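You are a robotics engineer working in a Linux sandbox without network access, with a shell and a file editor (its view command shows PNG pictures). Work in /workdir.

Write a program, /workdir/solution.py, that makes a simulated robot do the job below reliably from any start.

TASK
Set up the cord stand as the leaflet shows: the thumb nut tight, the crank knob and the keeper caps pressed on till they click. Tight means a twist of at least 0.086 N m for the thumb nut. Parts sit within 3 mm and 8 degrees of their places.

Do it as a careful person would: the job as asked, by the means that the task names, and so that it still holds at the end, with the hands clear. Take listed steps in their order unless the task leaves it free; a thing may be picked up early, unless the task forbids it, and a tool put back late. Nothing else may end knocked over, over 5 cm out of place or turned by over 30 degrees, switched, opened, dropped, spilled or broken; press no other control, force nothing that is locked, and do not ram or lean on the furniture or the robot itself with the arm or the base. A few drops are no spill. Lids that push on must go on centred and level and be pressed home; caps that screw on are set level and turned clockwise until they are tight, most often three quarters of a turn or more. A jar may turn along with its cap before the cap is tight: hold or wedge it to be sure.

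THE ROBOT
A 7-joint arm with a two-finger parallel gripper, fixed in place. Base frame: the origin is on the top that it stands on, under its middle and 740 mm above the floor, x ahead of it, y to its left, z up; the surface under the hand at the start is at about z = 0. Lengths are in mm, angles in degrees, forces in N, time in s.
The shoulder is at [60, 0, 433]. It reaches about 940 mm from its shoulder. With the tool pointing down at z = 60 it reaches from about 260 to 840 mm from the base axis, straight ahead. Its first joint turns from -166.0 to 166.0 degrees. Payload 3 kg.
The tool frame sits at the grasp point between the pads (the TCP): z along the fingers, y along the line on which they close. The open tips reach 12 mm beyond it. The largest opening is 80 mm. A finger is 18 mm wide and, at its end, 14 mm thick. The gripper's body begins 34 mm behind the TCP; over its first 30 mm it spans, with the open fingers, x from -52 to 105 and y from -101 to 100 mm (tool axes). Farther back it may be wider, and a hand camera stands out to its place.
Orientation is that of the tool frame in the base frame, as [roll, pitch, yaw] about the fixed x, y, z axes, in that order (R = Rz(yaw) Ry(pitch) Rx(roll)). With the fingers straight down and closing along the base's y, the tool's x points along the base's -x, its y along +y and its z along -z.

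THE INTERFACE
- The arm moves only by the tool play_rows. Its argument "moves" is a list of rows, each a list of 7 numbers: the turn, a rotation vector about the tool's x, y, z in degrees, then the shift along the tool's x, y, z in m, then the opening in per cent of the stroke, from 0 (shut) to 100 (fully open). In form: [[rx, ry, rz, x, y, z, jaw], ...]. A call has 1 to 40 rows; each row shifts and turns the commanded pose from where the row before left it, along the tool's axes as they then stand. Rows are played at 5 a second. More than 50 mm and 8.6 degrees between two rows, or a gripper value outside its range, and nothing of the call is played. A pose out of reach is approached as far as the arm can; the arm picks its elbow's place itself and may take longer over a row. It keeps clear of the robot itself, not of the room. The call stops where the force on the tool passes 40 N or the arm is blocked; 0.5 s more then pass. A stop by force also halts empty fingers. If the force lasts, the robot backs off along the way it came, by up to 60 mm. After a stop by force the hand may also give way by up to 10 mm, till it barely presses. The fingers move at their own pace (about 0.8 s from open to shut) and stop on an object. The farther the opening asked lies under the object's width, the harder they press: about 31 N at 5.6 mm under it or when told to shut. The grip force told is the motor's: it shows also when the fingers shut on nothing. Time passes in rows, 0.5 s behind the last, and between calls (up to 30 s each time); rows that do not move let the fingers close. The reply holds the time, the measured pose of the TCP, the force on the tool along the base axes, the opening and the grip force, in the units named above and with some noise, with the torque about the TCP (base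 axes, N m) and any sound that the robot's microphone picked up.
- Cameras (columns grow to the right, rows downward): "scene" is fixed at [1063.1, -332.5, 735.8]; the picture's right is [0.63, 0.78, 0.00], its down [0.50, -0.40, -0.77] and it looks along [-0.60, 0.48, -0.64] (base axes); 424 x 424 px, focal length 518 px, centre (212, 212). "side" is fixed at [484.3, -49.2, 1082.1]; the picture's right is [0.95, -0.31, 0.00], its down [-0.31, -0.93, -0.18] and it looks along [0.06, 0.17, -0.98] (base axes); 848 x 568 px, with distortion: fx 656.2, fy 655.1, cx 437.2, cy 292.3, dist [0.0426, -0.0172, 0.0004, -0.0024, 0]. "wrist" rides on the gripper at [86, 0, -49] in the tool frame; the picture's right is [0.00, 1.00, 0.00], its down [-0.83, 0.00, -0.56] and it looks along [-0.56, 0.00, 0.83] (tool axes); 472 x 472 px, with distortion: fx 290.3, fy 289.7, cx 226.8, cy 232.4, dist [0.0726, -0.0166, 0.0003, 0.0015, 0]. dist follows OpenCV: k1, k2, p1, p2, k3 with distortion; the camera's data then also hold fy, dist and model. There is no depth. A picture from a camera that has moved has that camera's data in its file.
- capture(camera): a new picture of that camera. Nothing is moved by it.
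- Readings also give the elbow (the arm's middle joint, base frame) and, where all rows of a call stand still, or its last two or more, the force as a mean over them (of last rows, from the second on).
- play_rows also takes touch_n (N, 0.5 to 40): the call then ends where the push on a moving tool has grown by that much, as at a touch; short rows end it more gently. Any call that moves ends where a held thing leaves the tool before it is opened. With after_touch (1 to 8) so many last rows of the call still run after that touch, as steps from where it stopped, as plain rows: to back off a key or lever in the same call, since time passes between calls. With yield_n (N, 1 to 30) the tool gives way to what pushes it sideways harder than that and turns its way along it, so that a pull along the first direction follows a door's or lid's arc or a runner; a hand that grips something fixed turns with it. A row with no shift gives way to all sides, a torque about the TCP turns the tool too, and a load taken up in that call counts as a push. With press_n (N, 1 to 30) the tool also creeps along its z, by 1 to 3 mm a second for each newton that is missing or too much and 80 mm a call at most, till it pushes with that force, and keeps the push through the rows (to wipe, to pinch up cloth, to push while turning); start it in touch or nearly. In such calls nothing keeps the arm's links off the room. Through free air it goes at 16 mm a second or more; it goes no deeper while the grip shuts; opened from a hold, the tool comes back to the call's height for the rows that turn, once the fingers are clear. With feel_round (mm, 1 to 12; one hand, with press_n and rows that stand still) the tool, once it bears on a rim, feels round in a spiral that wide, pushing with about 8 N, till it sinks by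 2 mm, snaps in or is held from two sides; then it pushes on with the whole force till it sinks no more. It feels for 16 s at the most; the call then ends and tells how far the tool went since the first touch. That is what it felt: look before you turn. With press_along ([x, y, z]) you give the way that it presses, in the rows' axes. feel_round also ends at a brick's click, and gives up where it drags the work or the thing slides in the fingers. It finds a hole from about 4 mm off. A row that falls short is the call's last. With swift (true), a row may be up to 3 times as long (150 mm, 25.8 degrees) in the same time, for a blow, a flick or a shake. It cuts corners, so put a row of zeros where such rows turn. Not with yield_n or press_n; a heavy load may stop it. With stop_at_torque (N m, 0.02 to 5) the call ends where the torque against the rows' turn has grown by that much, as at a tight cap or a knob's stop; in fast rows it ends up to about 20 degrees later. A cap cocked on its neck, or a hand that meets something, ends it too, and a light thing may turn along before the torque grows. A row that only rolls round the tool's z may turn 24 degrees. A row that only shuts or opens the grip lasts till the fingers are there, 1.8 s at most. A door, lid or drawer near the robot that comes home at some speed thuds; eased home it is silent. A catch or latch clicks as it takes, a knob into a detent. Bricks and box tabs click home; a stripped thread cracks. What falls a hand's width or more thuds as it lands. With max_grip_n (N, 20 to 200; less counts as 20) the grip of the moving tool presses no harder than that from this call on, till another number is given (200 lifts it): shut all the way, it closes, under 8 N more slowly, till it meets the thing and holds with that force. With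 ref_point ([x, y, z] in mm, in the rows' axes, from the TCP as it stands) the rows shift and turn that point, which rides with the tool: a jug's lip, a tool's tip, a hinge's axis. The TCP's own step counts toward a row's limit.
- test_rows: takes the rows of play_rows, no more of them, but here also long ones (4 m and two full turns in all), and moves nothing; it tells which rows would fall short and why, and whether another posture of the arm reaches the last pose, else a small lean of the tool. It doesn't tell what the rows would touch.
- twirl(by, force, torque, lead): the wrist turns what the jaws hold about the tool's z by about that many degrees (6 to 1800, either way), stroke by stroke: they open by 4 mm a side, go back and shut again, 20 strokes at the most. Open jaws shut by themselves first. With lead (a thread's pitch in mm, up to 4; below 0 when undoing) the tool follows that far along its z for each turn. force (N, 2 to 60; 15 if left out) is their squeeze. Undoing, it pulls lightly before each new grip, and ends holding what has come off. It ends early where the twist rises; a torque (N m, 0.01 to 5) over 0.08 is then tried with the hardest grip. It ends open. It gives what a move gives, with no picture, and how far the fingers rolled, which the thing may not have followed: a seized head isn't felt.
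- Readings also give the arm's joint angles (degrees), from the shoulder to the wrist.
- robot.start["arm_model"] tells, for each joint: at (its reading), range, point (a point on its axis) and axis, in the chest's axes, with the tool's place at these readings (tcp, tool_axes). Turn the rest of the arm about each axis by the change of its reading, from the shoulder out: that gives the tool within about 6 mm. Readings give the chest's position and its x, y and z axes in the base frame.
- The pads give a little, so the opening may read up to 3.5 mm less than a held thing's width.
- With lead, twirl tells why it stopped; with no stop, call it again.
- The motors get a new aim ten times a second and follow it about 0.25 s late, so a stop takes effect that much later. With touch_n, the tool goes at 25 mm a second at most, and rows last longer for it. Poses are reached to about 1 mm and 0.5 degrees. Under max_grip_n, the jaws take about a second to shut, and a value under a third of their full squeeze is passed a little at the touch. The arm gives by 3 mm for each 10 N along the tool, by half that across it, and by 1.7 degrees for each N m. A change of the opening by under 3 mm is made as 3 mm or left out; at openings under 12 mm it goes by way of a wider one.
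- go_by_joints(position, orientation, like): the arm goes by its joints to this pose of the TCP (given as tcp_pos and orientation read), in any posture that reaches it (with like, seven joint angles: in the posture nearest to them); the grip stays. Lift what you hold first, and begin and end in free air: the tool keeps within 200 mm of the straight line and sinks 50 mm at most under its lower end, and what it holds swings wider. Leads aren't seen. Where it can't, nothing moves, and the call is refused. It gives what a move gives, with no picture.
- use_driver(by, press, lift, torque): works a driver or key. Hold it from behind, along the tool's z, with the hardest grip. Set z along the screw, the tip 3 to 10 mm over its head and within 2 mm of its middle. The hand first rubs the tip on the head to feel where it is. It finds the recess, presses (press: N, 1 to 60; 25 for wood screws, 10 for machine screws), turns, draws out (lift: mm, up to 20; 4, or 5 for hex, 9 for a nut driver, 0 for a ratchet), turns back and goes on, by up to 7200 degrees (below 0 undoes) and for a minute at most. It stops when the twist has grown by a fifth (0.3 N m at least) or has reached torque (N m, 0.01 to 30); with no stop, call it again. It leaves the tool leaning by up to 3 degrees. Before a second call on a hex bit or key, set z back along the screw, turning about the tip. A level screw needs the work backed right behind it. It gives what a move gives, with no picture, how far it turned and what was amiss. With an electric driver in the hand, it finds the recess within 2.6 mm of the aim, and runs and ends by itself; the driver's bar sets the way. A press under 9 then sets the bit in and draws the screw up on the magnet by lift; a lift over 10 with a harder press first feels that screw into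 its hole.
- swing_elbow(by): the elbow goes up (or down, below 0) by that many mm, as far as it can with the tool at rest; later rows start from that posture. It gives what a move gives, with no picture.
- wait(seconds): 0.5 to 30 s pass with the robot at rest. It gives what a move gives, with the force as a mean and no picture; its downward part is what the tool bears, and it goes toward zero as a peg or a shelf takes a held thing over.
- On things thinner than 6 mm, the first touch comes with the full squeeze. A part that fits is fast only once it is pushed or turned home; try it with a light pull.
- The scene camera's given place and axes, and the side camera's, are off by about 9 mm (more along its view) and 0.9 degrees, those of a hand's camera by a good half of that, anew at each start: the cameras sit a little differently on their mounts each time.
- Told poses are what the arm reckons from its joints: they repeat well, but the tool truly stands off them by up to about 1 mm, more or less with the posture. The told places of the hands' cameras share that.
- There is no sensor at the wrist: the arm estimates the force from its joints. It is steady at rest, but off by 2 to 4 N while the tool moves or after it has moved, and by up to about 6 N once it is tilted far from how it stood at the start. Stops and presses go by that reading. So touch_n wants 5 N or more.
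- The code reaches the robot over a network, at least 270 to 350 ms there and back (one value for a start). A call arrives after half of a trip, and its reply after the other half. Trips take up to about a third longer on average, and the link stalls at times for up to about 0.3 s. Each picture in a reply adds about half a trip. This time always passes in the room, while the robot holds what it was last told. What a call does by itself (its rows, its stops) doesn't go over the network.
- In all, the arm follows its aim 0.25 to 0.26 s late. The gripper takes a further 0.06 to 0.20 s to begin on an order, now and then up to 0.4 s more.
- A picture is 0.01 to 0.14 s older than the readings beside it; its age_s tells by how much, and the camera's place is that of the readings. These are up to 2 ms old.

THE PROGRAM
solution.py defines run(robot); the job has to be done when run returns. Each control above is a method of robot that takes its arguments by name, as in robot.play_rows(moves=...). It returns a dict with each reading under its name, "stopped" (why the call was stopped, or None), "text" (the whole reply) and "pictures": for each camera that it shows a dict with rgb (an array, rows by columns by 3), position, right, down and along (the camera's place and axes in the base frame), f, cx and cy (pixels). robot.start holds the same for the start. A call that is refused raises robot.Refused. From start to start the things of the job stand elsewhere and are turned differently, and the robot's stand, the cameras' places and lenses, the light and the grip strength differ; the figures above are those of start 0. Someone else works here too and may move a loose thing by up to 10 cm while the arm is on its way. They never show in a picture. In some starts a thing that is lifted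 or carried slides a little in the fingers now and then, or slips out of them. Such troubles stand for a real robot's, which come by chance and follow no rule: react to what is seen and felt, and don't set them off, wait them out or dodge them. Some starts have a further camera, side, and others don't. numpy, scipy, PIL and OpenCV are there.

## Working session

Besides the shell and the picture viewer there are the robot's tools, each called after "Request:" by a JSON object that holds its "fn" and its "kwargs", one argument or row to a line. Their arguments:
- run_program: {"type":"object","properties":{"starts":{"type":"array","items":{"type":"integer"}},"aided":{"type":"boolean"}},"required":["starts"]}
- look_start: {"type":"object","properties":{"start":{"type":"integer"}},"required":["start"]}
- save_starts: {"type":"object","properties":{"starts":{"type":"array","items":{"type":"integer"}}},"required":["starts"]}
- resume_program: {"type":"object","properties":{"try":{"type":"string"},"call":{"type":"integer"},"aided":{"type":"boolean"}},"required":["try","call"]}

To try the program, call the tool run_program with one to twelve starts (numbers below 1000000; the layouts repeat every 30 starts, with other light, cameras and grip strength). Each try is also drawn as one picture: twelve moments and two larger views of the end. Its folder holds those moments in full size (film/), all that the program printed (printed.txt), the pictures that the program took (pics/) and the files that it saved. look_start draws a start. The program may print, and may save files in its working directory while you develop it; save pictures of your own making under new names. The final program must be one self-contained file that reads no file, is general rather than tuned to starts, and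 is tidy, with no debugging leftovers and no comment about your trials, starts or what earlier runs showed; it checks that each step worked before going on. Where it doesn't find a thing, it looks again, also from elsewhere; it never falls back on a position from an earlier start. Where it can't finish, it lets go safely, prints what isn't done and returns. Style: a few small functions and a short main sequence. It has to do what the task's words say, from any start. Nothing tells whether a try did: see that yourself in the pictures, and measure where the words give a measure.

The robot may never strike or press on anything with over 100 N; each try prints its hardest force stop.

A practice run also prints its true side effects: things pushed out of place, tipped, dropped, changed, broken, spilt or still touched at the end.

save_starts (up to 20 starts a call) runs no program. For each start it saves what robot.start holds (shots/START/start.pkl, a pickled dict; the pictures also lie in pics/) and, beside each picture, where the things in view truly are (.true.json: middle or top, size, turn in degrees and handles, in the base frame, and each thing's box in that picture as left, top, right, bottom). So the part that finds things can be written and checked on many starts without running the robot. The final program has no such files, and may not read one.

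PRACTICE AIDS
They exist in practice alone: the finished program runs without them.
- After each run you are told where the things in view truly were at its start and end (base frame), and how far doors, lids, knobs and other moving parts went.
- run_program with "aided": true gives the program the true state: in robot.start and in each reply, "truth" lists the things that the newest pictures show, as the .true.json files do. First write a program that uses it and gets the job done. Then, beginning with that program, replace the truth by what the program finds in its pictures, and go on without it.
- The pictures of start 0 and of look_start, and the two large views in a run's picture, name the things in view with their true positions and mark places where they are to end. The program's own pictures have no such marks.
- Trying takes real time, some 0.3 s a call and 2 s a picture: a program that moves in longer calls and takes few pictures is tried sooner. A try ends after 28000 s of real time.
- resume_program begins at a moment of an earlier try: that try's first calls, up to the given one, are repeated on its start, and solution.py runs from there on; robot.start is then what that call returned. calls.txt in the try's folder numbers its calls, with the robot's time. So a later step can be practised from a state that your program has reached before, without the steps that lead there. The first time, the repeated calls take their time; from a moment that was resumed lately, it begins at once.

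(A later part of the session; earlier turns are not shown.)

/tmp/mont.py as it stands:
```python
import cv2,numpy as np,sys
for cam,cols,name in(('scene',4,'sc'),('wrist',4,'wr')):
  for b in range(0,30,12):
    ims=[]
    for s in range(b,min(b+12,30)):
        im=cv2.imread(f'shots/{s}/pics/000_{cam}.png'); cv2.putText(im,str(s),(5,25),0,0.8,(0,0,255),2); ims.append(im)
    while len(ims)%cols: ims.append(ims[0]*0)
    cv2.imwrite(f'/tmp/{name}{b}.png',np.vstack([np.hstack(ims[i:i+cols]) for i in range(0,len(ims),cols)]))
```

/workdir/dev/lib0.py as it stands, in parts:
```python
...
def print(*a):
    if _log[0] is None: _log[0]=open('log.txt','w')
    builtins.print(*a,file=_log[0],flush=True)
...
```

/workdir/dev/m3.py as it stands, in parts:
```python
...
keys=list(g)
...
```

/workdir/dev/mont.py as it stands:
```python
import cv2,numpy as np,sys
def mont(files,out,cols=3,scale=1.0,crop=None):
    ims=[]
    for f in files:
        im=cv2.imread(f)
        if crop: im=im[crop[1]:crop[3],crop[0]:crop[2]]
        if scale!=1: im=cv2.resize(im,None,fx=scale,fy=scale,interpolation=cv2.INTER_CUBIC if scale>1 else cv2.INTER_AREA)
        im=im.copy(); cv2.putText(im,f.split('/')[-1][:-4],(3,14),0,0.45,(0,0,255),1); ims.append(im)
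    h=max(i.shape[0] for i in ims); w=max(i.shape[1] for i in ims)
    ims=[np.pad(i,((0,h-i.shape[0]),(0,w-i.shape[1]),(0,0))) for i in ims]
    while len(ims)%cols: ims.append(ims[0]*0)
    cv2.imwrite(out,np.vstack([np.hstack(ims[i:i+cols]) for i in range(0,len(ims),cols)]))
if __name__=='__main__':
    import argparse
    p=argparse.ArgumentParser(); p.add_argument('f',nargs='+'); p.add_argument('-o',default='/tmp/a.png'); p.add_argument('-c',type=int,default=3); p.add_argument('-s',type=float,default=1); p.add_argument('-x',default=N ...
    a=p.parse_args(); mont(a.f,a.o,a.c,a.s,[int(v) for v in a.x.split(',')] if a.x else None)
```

View /workdir/start0/pics/000_scene.png

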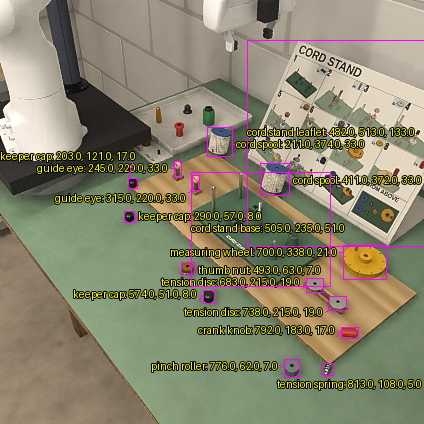

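```bash
cd /workdir; python3 dev/mont.py $(for i in 1 2 3 4 5 6 7 8 9 10 11 12; do echo shots/$i/pics/000_scene.png; done) -c 4 -s 0.9 -o /tmp/a.png; ls runs/005_start0/pics | head -30; python3 dev/mont.py $(ls runs/005_start0/pics/*wrist.png | sed -n '2,21p') -c 5 -s 0.8 -o /tmp/b.png; python3 dev/truth.py | cut -c1-520 | head -70
```

```text
000_scene.json
000_scene.png
000_side.json
000_side.png
000_wrist.json
000_wrist.png
004_wrist.json
004_wrist.png
008_wrist.json
008_wrist.png
012_wrist.json
012_wrist.png
015_wrist.json
015_wrist.png
019_wrist.json
019_wrist.png
022_wrist.json
022_wrist.png
026_wrist.json
026_wrist.png
029_wrist.json
029_wrist.png
033_wrist.json
033_wrist.png
036_wrist.json
036_wrist.png
040_wrist.json
040_wrist.png
045_wrist.json
045_wrist.png
== 0 o=[505. 235.] yaw=0.0 robot_in_stand=[-505. -235.]
   spool(-294,139,33|y-57 t14 r429) spool(-94,137,33|y13 t15 r554) base(0,0,51|y0 t0 r557) leaflet(-23,278,133|y2 t0 r704) knob(287,-52,17|y135 t90 r813) eye(-260,-15,33|y90 t0 r329) eye(-190,-15,33|y90 t0 r384) cap(-302,-114,17|y10 t0 r236) cap(-215,-178,8|y-156 t0 r296) cap(69,-184,8|y3 t0 r576) wheel(195,103,21|y167 t0 r777) roller(271,-173,7|y-99 t0 r778) disc(178,-20,19|y0 t0 r716) disc(233,-20,19|y0 t0 r769) spring(308,-127,5|y-159 t90 r820) nut(-12,-172,7|y144 t0 r497)
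== 1 o=[ 285. -455.] yaw=-90.0 robot_in_stand=[-455. -285.]
   spool(-284,117,37|y-172 t0 r437) spool(-207,95,37|y104 t0 r454) leaflet(-48,267,133|y1 t0 r686) knob(259,-108,17|y103 t90 r736) handle(-415,200,30|y0 t0 r487) eye(-260,-15,33|y90 t0 r333) eye(-190,-15,33|y90 t0 r378) cap(-240,-224,8|y38 t0 r223) cap(-298,-4,17|y-19 t0 r322) cap(11,-232,8|y167 t0 r469) wheel(208,65,21|y0 t0 r750) roller(237,-67,16|y15 t0 r726) disc(178,-20,19|y0 t0 r686) disc(233,-20,19|y0 t0 r737) spring(352,-138,8|y142 t0 r820) nut(-23,-181,7|y-156 t0 r444)
== 2 o=[516. 184.] yaw=-135.0 robot_in_stand=[ 495. -235.]
   spool(-273,99,37|y161 t0 r837) spool(-89,134,33|y-27 t16 r691) knob(247,-88,17|y123 t90 r288) eye(-260,-15,33|y90 t0 r786) eye(-190,-15,33|y90 t0 r720) cap(-297,-166,8|y150 t0 r795) cap(-239,-115,17|y66 t0 r744) cap(61,-115,17|y-178 t0 r450) wheel(201,95,21|y49 t0 r442) roller(354,-45,7|y93 t0 r237) disc(178,-20,19|y0 t0 r383) disc(233,-20,19|y0 t0 r339) spring(251,-129,8|y34 t0 r265) nut(104,-134,7|y80 t0 r404)
== 3 o=[ 495. -285.] yaw=180.0 robot_in_stand=[ 495. -285.]
   spool(-249,81,37|y76 t0 r829) spool(16,130,35|y169 t21 r634) board(0,0,10|y0 t0 r571) knob(242,-83,17|y66 t90 r324) cap(-273,-157,8|y108 t0 r779) cap(-228,-202,8|y177 t0 r728) cap(-133,-114,17|y17 t0 r651) wheel(208,65,21|y0 t0 r453) roller(256,-173,7|y154 t0 r264) spring(261,-133,8|y-155 t0 r279) nut(-4,-180,7|y126 t0 r510)
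== 4 o=[516. 184.] yaw=-135.0 robot_in_stand=[ 495. -235.]
   cloth(419,247,22|y135 tNone r487) spool(-227,65,37|y128 t0 r781) spool(24,115,37|y-92 t0 r586) leaflet(66,290,133|y2 t0 r677) knob(300,-88,17|y-36 t90 r244) cap(-282,-231,8|y-129 t0 r777) cap(-230,-241,8|y-138 t0 r725) cap(175,-143,8|y81 t0 r333) wheel(217,102,21|y-105 t0 r437) roller(361,-43,7|y129 t0 r234) spring(215,-103,17|y-60 t0 r309) nut(-14,-185,7|y174 t0 r511)
== 5 o=[ 445. -285.] yaw=180.0 robot_in_stand=[ 445. -285.]
   spool(-258,41,37|y-37 t0 r775) spool(-25,117,37|y8 t0 r618) knob(284,-14,17|y130 t90 r315) cap(-255,-158,8|y76 t0 r711) cap(-319,-98,8|y8 t0 r787) cap(-22,-180,8|y3 t0 r479) wheel(223,79,21|y131 t0 r426) roller(279,-141,12|y-2 t90 r220) spring(380,-92,8|y-59 t0 r204) nut(74,-165,7|y-168 t0 r390)
== 6 o=[552. 149.] yaw=-135.0 robot_in_stand=[ 495. -285.]
   cloth(420,246,22|y135 tNone r536) spool(-292,97,37|y-130 t0 r875) spool(-183,42,37|y153 t0 r753) leaflet(10,246,133|y3 t0 r720) knob(256,-82,17|y-174 t90 r314) cap(-341,-81,8|y145 t0 r861) cap(-295,-38,17|y63 t0 r828) cap(-48,-135,8|y-12 t0 r563) wheel(221,68,21|y99 t0 r448) roller(318,-38,7|y-28 t0 r304) spring(288,-118,17|y26 t0 r267) nut(51,-103,16|y-1 t0 r480)
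== 7 o=[516. 114.] yaw=-135.0 robot_in_stand=[ 445. -284.]
   spool(-266,46,37|y0 t0 r785) spool(-184,65,37|y0 t0 r720) knob(321,-100,8|y-41 t90 r222) cap(-382,-164,8|y-35 t0 r836) cap(-318,-82,8|y148 t0 r790) cap(73,-115,17|y19 t0 r409) wheel(208,66,21|y0 t0 r423) roller(297,-178,7|y118 t0 r182) spring(314,-40,5|y90 t90 r278) nut(-75,-127,10|y135 t44 r544)
== 8 o=[ 113. -516.] yaw=135.0 robot_in_stand=[ 445. -285.]
   spool(-276,113,37|y81 t0 r823) spool(49,118,37|y97 t0 r565) board(0,0,10|y0 t0 r528) knob(201,-177,8|y86 t90 r267) cap(-250,-223,8|y-67 t0 r698) cap(-271,-172,8|y-102 t0 r724) cap(-46,-182,8|y-96 t0 r501) wheel(204,118,21|y-96 t0 r469) roller(261,-160,7|y-87 t0 r222) spring(214,-84,17|y111 t0 r306) nut(62,-205,7|y-104 t0 r391)
== 9 o=[375. -28.] yaw=-135.0 robot_in_stand=[ 245. -285.]
   spool(-290,38,37|y-17 t0 r625) spool(-120,116,37|y-81 t0 r543) leaflet(73,276,133|y-2 t0 r586) knob(332,-10,8|y-3 t90 r288) cap(-247,-207,8|y-22 t0 r498) cap(-291,-154,8|y66 t0 r552) cap(-185,-115,17|y168 t0 r462) wheel(208,65,21|y0 t0 r352) roller(345,-112,7|y-41 t0 r200) spring(425,-31,8|y-28 t0 r312) nut(-88,-176,7|y-126 t0 r351)
== 10 o=[516. 184.] yaw=-135.0 robot_in_stand=[ 495. -235.]
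   cloth(419,247,22|y135 tNone r487) spool(-274,97,37|y171 t0 r837) spool(-65,136,33|y-18 t15 r672) leaflet(-0,270,133|y0 t0 r707) knob(272,-35,17|y48 t90 r299) cap(-265,-67,17|y-49 t0 r778) cap(-285,-164,8|y97 t0 r782) cap(-167,-159,8|y-19 t180 r666) wheel(211,94,21|y-131 t0 r434) roller(300,-188,7|y-19 t0 r201) spring(331,-40,8|y122 t0 r255) nut(-120,-169,7|y94 t0 r618)
== 11 o=[516. 114.] yaw=-135.0 robot_in_stand=[ 445. -284.]
   spool(-304,141,33|y-16 t13 r861) spool(-87,133,34|y-170 t18 r676) board(0,1,10|y0 t0 r528) knob(258,-171,8|y-98 t90 r219) cap(-261,-193,8|y104 t0 r712) cap(-212,-153,8|y49 t180 r671) cap(-21,-222,8|y-48 t0 r470) wheel(208,66,21|y0 t0 r423) roller(280,-115,16|y98 t0 r236) spring(408,-16,8|y170 t0 r271) nut(27,-178,7|y70 t0 r431)
== 12 o=[516. 184.] yaw=-135.0 robot_in_stand=[ 495. -235.]
   spool(-301,59,37|y75 t0 r849) spool(-217,145,32|y-178 t11 r807) leaflet(48,281,133|y1 t0 r683) knob(235,-172,8|y131 t90 r267) cap(-234,-135,8|y-23 t0 r735) cap(-304,-34,17|y-41 t0 r824) cap(-69,-141,10|y-174 t90 r571) wheel(206,83,21|y121 t0 r429) roller(387,-15,7|y176 t0 r245) spring(275,-50,17|y175 t0 r287) nut(65,-101,16|y-2 t0 r450)
== 13 o=[ 523. -120.] yaw=-45.0 robot_in_stand=[-455. -285.]
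   spool(-290,78,37|y23 t0 r398) spool(-194,61,37|y175 t0 r433) leaflet(-41,278,133|y2 t0 r699) knob(288,-43,17|y167 t90 r782) handle(-415,200,30|y0 t0 r487) cap(-263,-66,17|y53 t0 r292) cap(-318,-52,8|y-151 t0 r271) cap(-58,-160,8|y47 t0 r416) wheel(220,86,21|y-3 t0 r771) roller(209,-232,7|y152 t0 r666) spring(352,-84,8|y177 t0 r832) nut(5,-102,16|y-169 t0 r495)
== 14 o=[516. 184.] yaw=-135.0 robot_in_stand=[ 495. -235.]
   cloth(419,247,22|y135 tNone r487) spool(-269,65,37|y0 t0 r820) spool(-98,131,34|y-172 t19 r697) leaflet(-29,276,133|y2 t0 r731) knob(258,-151,8|y-75 t90 r251) cap(-272,-282,8|y-139 t0 r768) cap(-212,15,17|y-21 t0 r750) cap(22,-197,8|y151 t0 r474) wheel(208,65,21|y0 t0 r415) roller(379,-51,7|y-172 t0 r217) spring(215,-148,8|y-117 t0 r293) nut(176,-72,16|y-40 t0 r358)
== 15 o=[ 523. -191.] yaw=-45.0 robot_in_stand=[-505. -235.]
   spool(-256,38,37|y-1 t0 r369) spool(-184,65,37|y0 t0 r439) leaflet(-94,246,133|y3 t0 r633) knob(224,-152,8|y101 t90 r734) cap(-339,-96,8|y-50 t0 r217) cap(-295,-55,17|y42 t0 r277) cap(-180,-197,8|y162 t0 r328) wheel(208,65,21|y0 t0 r773) roller(319,-22,7|y168 t0 r851) spring(271,-190,8|y150 t0 r778) nut(122,-169,7|y-174 t0 r631)
== 16 o=[ 149. -481.] yaw=135.0 robot_in_stand=[ 445. -235.]
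   spool(-276,48,37|y33 t0 r775) spool(-185,49,37|y38 t0 r691) board(-0,-0,10|y0 t0 r504) knob(319,-80,8|y27 t90 r200) cap(-227,-192,8|y-1 t0 r674) cap(-316,-195,8|y-106 t0 r763) cap(-96,-166,8|y36 t0 r546) wheel(208,102,21|y-82 t0 r412) roller(382,-55,7|y-18 t0 r191) spring(207,-93,17|y-7 t0 r277) nut(123,-183,7|y156 t0 r326)
== 17 o=[505. 235.] yaw=0.0 robot_in_stand=[-505. -235.]
   spool(-293,50,37|y-72 t0 r355) spool(-185,30,37|y-89 t0 r415) knob(242,-107,17|y-79 t90 r758) cap(-287,-134,8|y125 t0 r240) cap(-203,-186,8|y-3 t0 r306) cap(-91,-131,12|y-83 t31 r427) wheel(208,65,21|y0 t0 r774) roller(337,-152,7|y-31 t0 r846) spring(255,-194,8|y-176 t0 r761) nut(60,-127,11|y-163 t48 r575)
== 18 o=[552. 149.] yaw=-135.0 robot_in_stand=[ 495. -285.]
   spool(-288,95,37|y-117 t0 r871) spool(-208,63,37|y-102 t0 r785) board(0,-1,10|y0 t0 r571) knob(272,-131,12|y-83 t118 r271) cap(-191,-133,8|y-132 t0 r703) cap(-345,-71,8|y-59 t0 r868) cap(76,-108,17|y-10 t0 r455) wheel(206,85,21|y-83 t0 r469) roller(394,-45,7|y-115 t0 r260) spring(205,-154,8|y153 t0 r318) nut(-37,-133,7|y-26 t0 r554)
== 19 o=[505. 235.] yaw=0.0 robot_in_stand=[-505. -235.]
   spool(-268,65,37|y0 t0 r382) spool(-196,60,37|y-94 t0 r427) leaflet(-48,289,133|y1 t0 r695) knob(220,-100,17|y38 t90 r737) cap(-347,-109,8|y-160 t0 r202) cap(-321,27,8|y101 t0 r320) cap(77,-174,8|y147 t0 r585) wheel(201,101,21|y-22 t0 r782) roller(358,-53,7|y-42 t0 r882) spring(256,-169,8|y-150 t0 r764) nut(162,-179,7|y-70 t0 r669)
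== 20 o=[516. 184.] yaw=-135.0 robot_in_stand=[ 495. -235.]
   spool(-321,73,33|y-90 t15 r871) spool(-185,87,37|y-34 t0 r752) board(-0,-0,10|y0 t0 r548) knob(210,-176,8|y-162 t90 r290) cap(-243,-236,8|y59 t0 r738) cap(-265,-169,8|y-32 t0 r763) cap(-91,-197,8|y39 t0 r587) wheel(208,65,21|y0 t0 r415) roller(334,-91,7|y140 t0 r215) spring(248,-132,8|y-136 t0 r267) nut(147,-115,16|y-45 t0 r368)
== 21 o=[516. 184.] yaw=-135.0 robot_in_stand=[ 495. -235.]
   spool(-297,46,37|y-144 t0 r840) spool(-71,116,37|y-4 t0 r666) board(-0,-0,10|y0 t0 r548) knob(284,-23,17|y140 t90 r299) cap(-282,-211,8|y11 t0 r777) cap(-379,-120,8|y-96 t0 r881) cap(157,-90,17|y-108 t0 r367) wheel(208,65,21|y0 t0 r415) roller(255,-168,7|y49 t0 r249) spring(315,-20,8|y-89 t0 r280) nut(172,-132,8|y-97 t18 r339)
== 22 o=[552. 149.] yaw=-135.0 robot_in_stand=[ 495. -285.]
   spool(-282,110,37|y-49 t0 r872) spool(-185,107,37|y-119 t0 r785) board(0,-1,10|y0 t0 r571) knob(353,-42,8|y158 t90 r282) cap(-301,-76,17|y82 t0 r823) cap(-359,-72,8|y57 t0 r880) cap(-113,-178,8|y115 t0 r618) wheel(223,96,21|y-74 t0 r468) roller(229,-154,7|y-63 t0 r297) spring(319,-108,8|y55 t0 r250) nut(41,-113,16|y174 t0 r486)
== 23 o=[ 285. -455.] yaw=-90.0 robot_in_stand=[-455. -285.]
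   spool(-284,75,37|y-35 t0 r399) spool(-184,65,37|y0 t0 r443) board(0,0,10|y0 t0 r537) knob(206,-177,8|y-48 t90 r670) cap(-282,-183,8|y89 t0 r201) cap(-293,-54,17|y-28 t0 r282) cap(-30,-214,8|y-69 t0 r431) wheel(208,65,21|y0 t0 r750) roller(242,-129,12|y-99 t30 r714) spring(311,-130,5|y39 t90 r782) nut(153,-185,7|y-137 t0 r616)
== 24 o=[ 445. -285.] yaw=-180.0 robot_in_stand=[ 445. -285.]
   spool(-274,135,33|y84 t15 r833) spool(-181,41,37|y113 t0 r706) board(0,0,10|y0 t0 r528) knob(234,-60,17|y152 t90 r308) cap(-224,-162,8|y-62 t180 r680) cap(-304,-276,8|y111 t0 r749) cap(-187,-239,8|y-123 t0 r634) wheel(208,65,21|y0 t0 r423) roller(227,-119,16|y169 t0 r274) spring(319,-72,8|y-32 t0 r247) nut(50,-171,7|y51 t0 r411)
== 25 o=[ 495. -285.] yaw=180.0 robot_in_stand=[ 495. -285.]
   spool(-268,65,37|y0 t0 r839) spool(-175,60,37|y-99 t0 r754) board(0,0,10|y0 t0 r571) knob(242,-102,17|y54 t90 r312) cap(-304,-113,17|y-135 t0 r817) cap(-270,-236,8|y-51 t0 r767) cap(121,-171,8|y159 t0 r391) wheel(206,102,21|y-113 t0 r483) roller(367,-14,7|y-165 t0 r300) spring(242,-65,17|y135 t0 r335) nut(-20,-197,7|y43 t0 r522)
== 26 o=[481. 149.] yaw=-135.0 robot_in_stand=[ 445. -235.]
   spool(-299,97,37|y68 t0 r815) spool(-169,145,32|y93 t11 r722) board(0,1,10|y0 t0 r503) knob(346,-36,8|y147 t90 r223) cap(-269,-214,8|y-13 t0 r714) cap(-285,13,17|y-171 t0 r771) cap(-174,-166,8|y-101 t0 r623) wheel(208,66,21|y0 t0 r383) roller(254,-134,7|y156 t0 r217) spring(228,-84,17|y82 t0 r264) nut(-79,-189,7|y47 t0 r526)
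== 27 o=[ 523. -191.] yaw=-45.0 robot_in_stand=[-505. -235.]
   spool(-285,100,37|y-67 t0 r400) spool(-41,142,32|y-80 t12 r598) leaflet(-81,276,133|y1 t0 r664) knob(337,-87,8|y9 t90 r855) cap(-212,-156,8|y173 t0 r304) cap(-323,-70,10|y84 t90 r245) cap(-84,-228,8|y-53 t0 r421) wheel(208,65,21|y0 t0 r773) roller(212,-183,7|y35 t0 r719) spring(370,-95,8|y4 t0 r887) nut(22,-159,7|y-148 t0 r532)
== 28 o=[516. 184.] yaw=-135.0 robot_in_stand=[ 495. -235.]
   spool(-292,118,37|y165 t0 r862) spool(-215,137,33|y-72 t15 r801) board(-0,-0,10|y0 t0 r548) knob(357,-74,8|y19 t90 r212) cap(-333,-149,8|y-118 t0 r832) cap(-257,-168,8|y-165 t0 r755) cap(-10,-188,8|y121 t0 r507) wheel(198,63,21|y-175 t0 r420) roller(290,-173,7|y158 t0 r214) spring(266,-87,17|y30 t0 r272) nut(141,-252,7|y-180 t0 r354)
== 29 o=[455. 285.] yaw=0.0 robot_in_stand=[-455. -285.]
   spool(-290,131,34|y-153 t18 r448) spool(-181,119,37|y123 t0 r488) leaflet(-30,281,133|y-1 t0 r708) knob(238,-181,8|y-74 t90 r701) cap(-260,-134,10|y4 t90 r247) cap(-226,-11,17|y90 t0 r357) cap(-130,-188,8|y-45 t0 r339) wheel(219,110,21|y-167 t0 r781) roller(289,-43,16|y-49 t0 r782) spring(344,-68,8|y16 t0 r828) nut(102,-129,8|y-25 t21 r578)
```

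View /tmp/a.png

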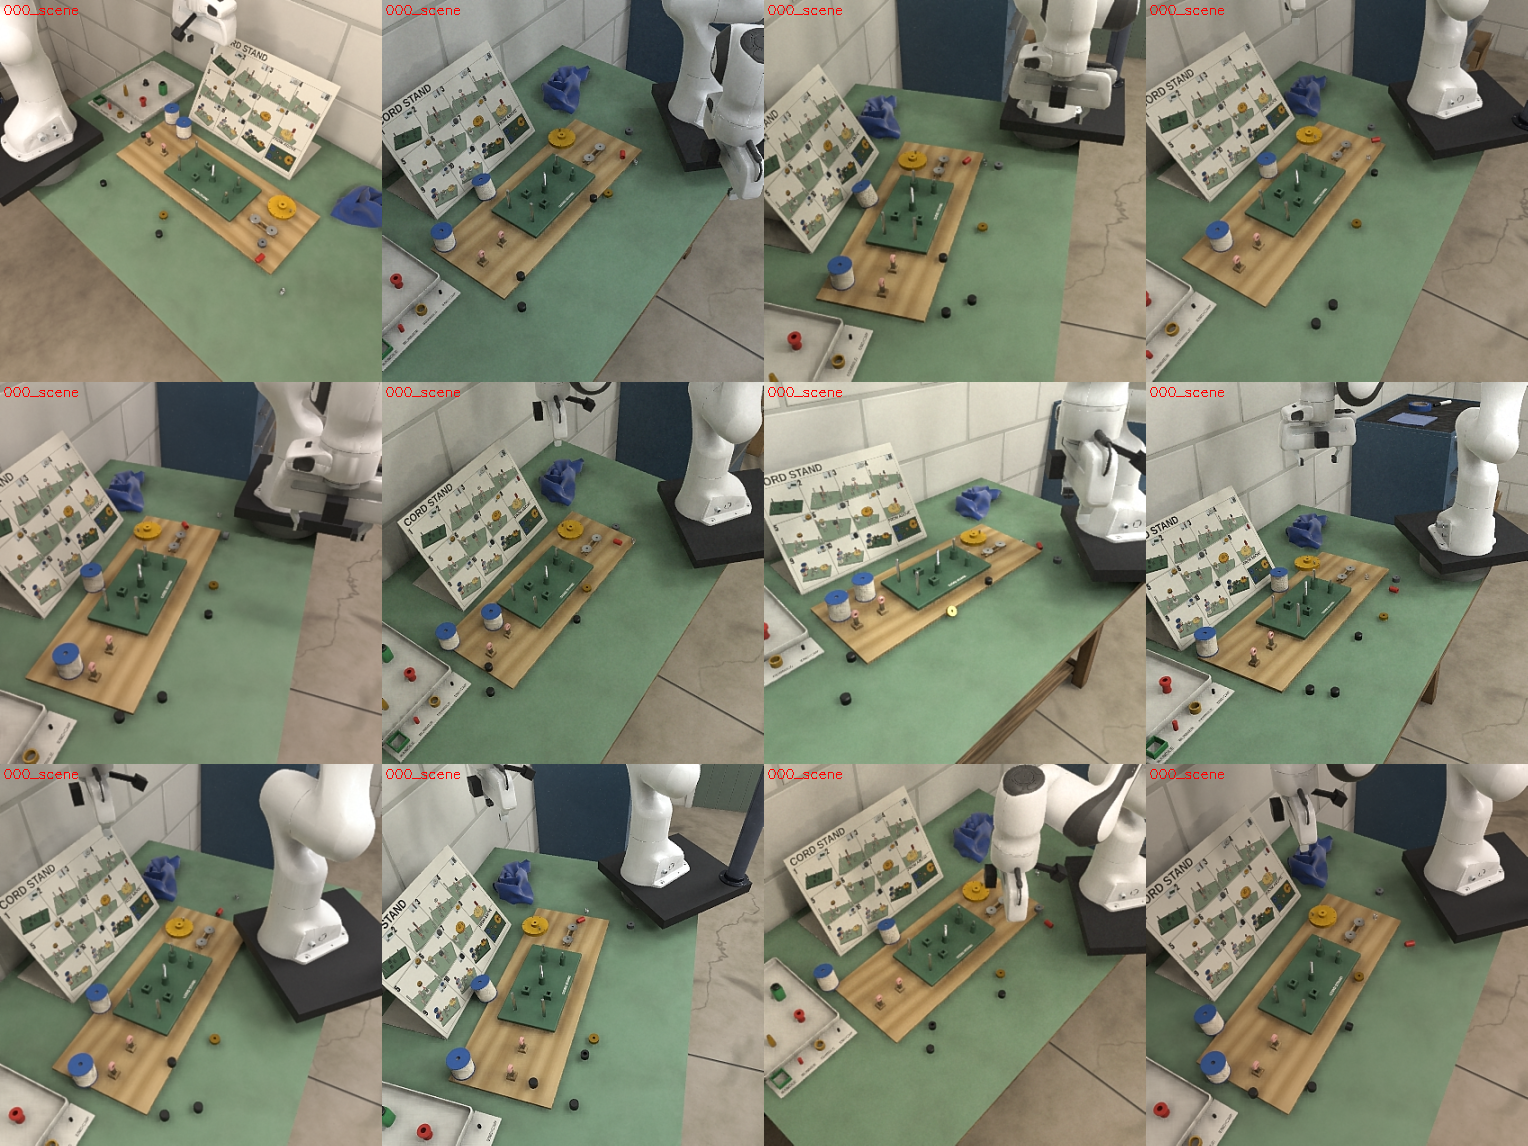

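View /tmp/b.png

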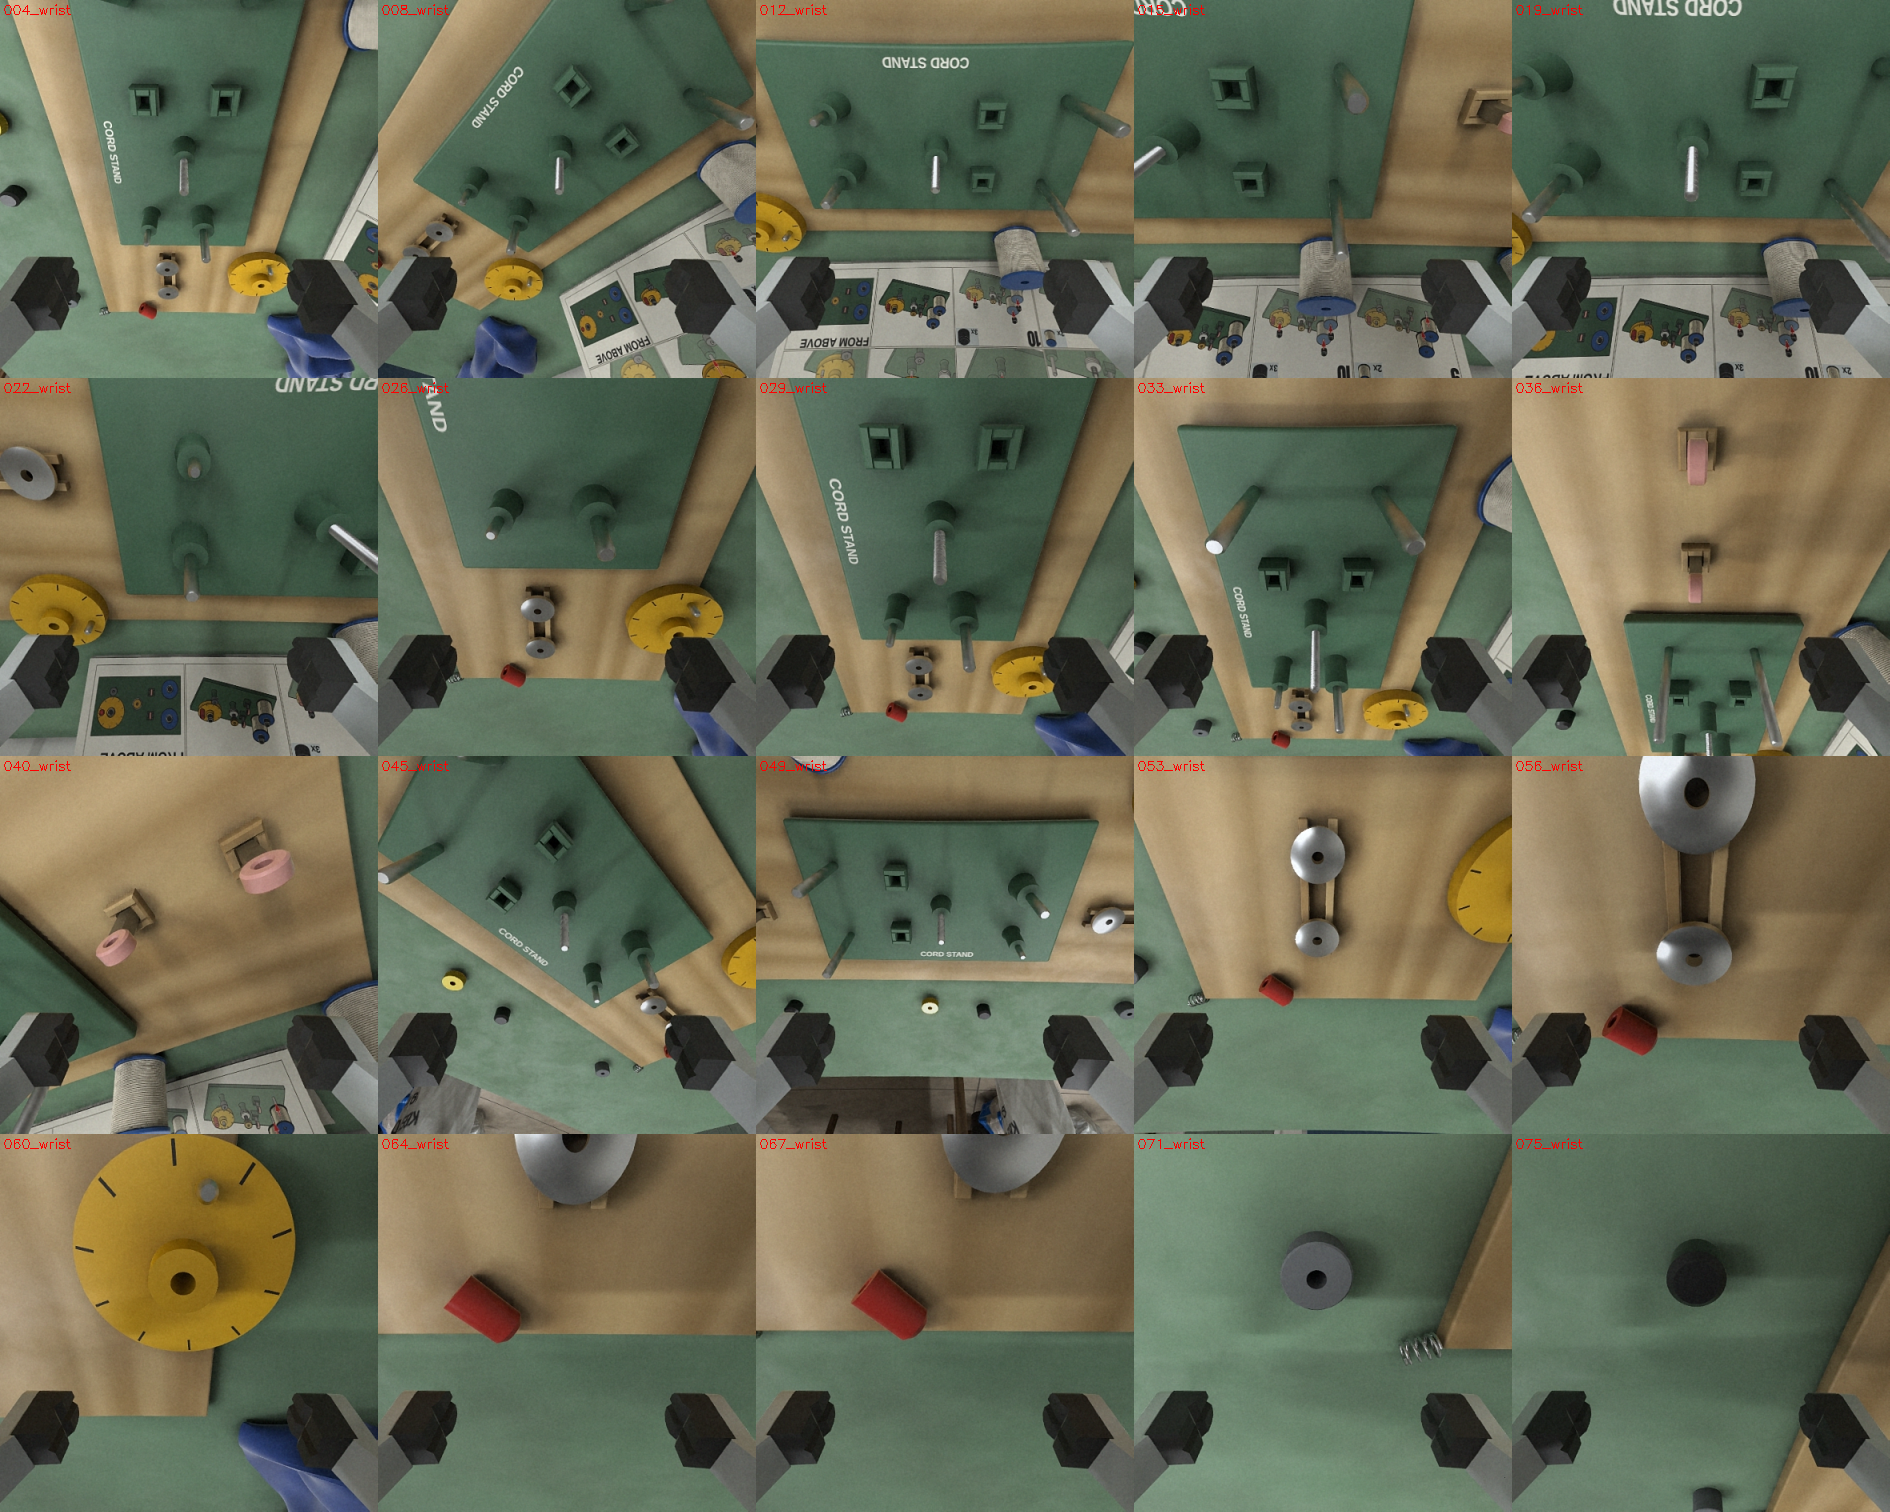

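```bash
cd /workdir/dev; ls /tmp/fix.npy; python3 m3.py; cd ..; ls runs/008_start25/pics/*wrist.png | wc -l; python3 dev/mont.py $(ls runs/008_start25/pics/*wrist.png | sed -n '2,21p') -c 5 -s 0.75 -o /tmp/b.png; python3 - <<'E'
import pickle
d=pickle.load(open('/workdir/shots/0/start.pkl','rb'))
print(d.keys()); print({k:(v if k!='rgb' else v.shape) for k,v in d['pictures']['wrist'].items()}); print(d['arm_model'])
E
```

```text
/tmp/fix.npy
[-0.2   7.21  8.81 -0.04 -0.26 -0.81] 0.2648729246815286 3137 {'px': 131.83, 'py': 74.82, 'pz': 22.19, 'dx': 0.12, 'dy': -0.11, 'sx': 2.0, 'sy': 0.22, 'sz': 94.2, 'sr': 2.94, 'sh': 57.68, 'sR': 8.77, 'wx': 80.23, 'wy': 20.14, 'wz': 84.82, 'wr': 3.99, 'wh': 49.7, 'wR': 10.94, 'rx': 80.16, 'ry': -33.84, 'rz': 67.8, 'rr': 2.97, 'rh': 50.07, 'rR': 8.11, 'ax': -97.88, 'ay': 37.91, 'az': 92.26, 'ar': 3.96, 'ox': -39.84, 'oy': 30.05, 'oz': 38.08, 'ow': 9.83, 'oi': 4.34, 'oh': 38.39}
34
dict_keys(['stopped', 'text', 'time', 'tcp_pos', 'orientation', 'force', 'ft_torque', 'finger_gap', 'gripper_force', 'joint angles', 'elbow', 'chest position', 'chest axes', 'pictures', 'arm_model'])
{'position': array([276.4, 323.7, 406.7]), 'right': array([-2.0e-04,  1.0e+00, -1.2e-03]), 'down': array([0.8277, 0.0009, 0.5612]), 'along': array([ 0.5612, -0.0009, -0.8277]), 'f': 290.3, 'cx': 226.8, 'cy': 232.4, 'fy': 289.7, 'dist': array([ 0.0726, -0.0166,  0.0003,  0.0015,  0.    ]), 'model': 'radial', 'age_s': 0.038, 'rgb': (472, 472, 3)}
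{'at': [44.97, -12.39, 1.97, 144.14, 0.56, 48.25, 46.5], 'range': [[-164.0, 164.0], [-99.0, 99.0], [-164.0, 164.0], [6.0, 174.0], [-164.0, 164.0], [-33.0, 179.0], [-209.0, 119.0]], 'point': [[60.0, 0.0, 0.0], [60.0, 0.0, 0.0], [12.0, -47.9, 308.7], [67.0, 11.0, 326.4], [301.3, 259.3, 132.2], [301.3, 259.3, 132.2], [361.9, 323.1, 25.2]], 'axis': [[0.0, 0.0, 1.0], [-0.7068, 0.7074, 0.0], [-0.1518, -0.1516, 0.9767], [-0.7301, 0.6833, -0.0074], [0.5133, 0.5413, -0.666], [-0.7257, 0.688, -0.0001], [0.0001, -0.0001, -1.0]], 'slides': [False, False, False, False, False, False, False], 'tcp': [361.9, 323.1, -74.8], 'tool_axes': [[-1.0, -0.0004, -0.0001], [-0.0004, 1.0, -0.0001], [0.0001, -0.0001, -1.0]]}
```

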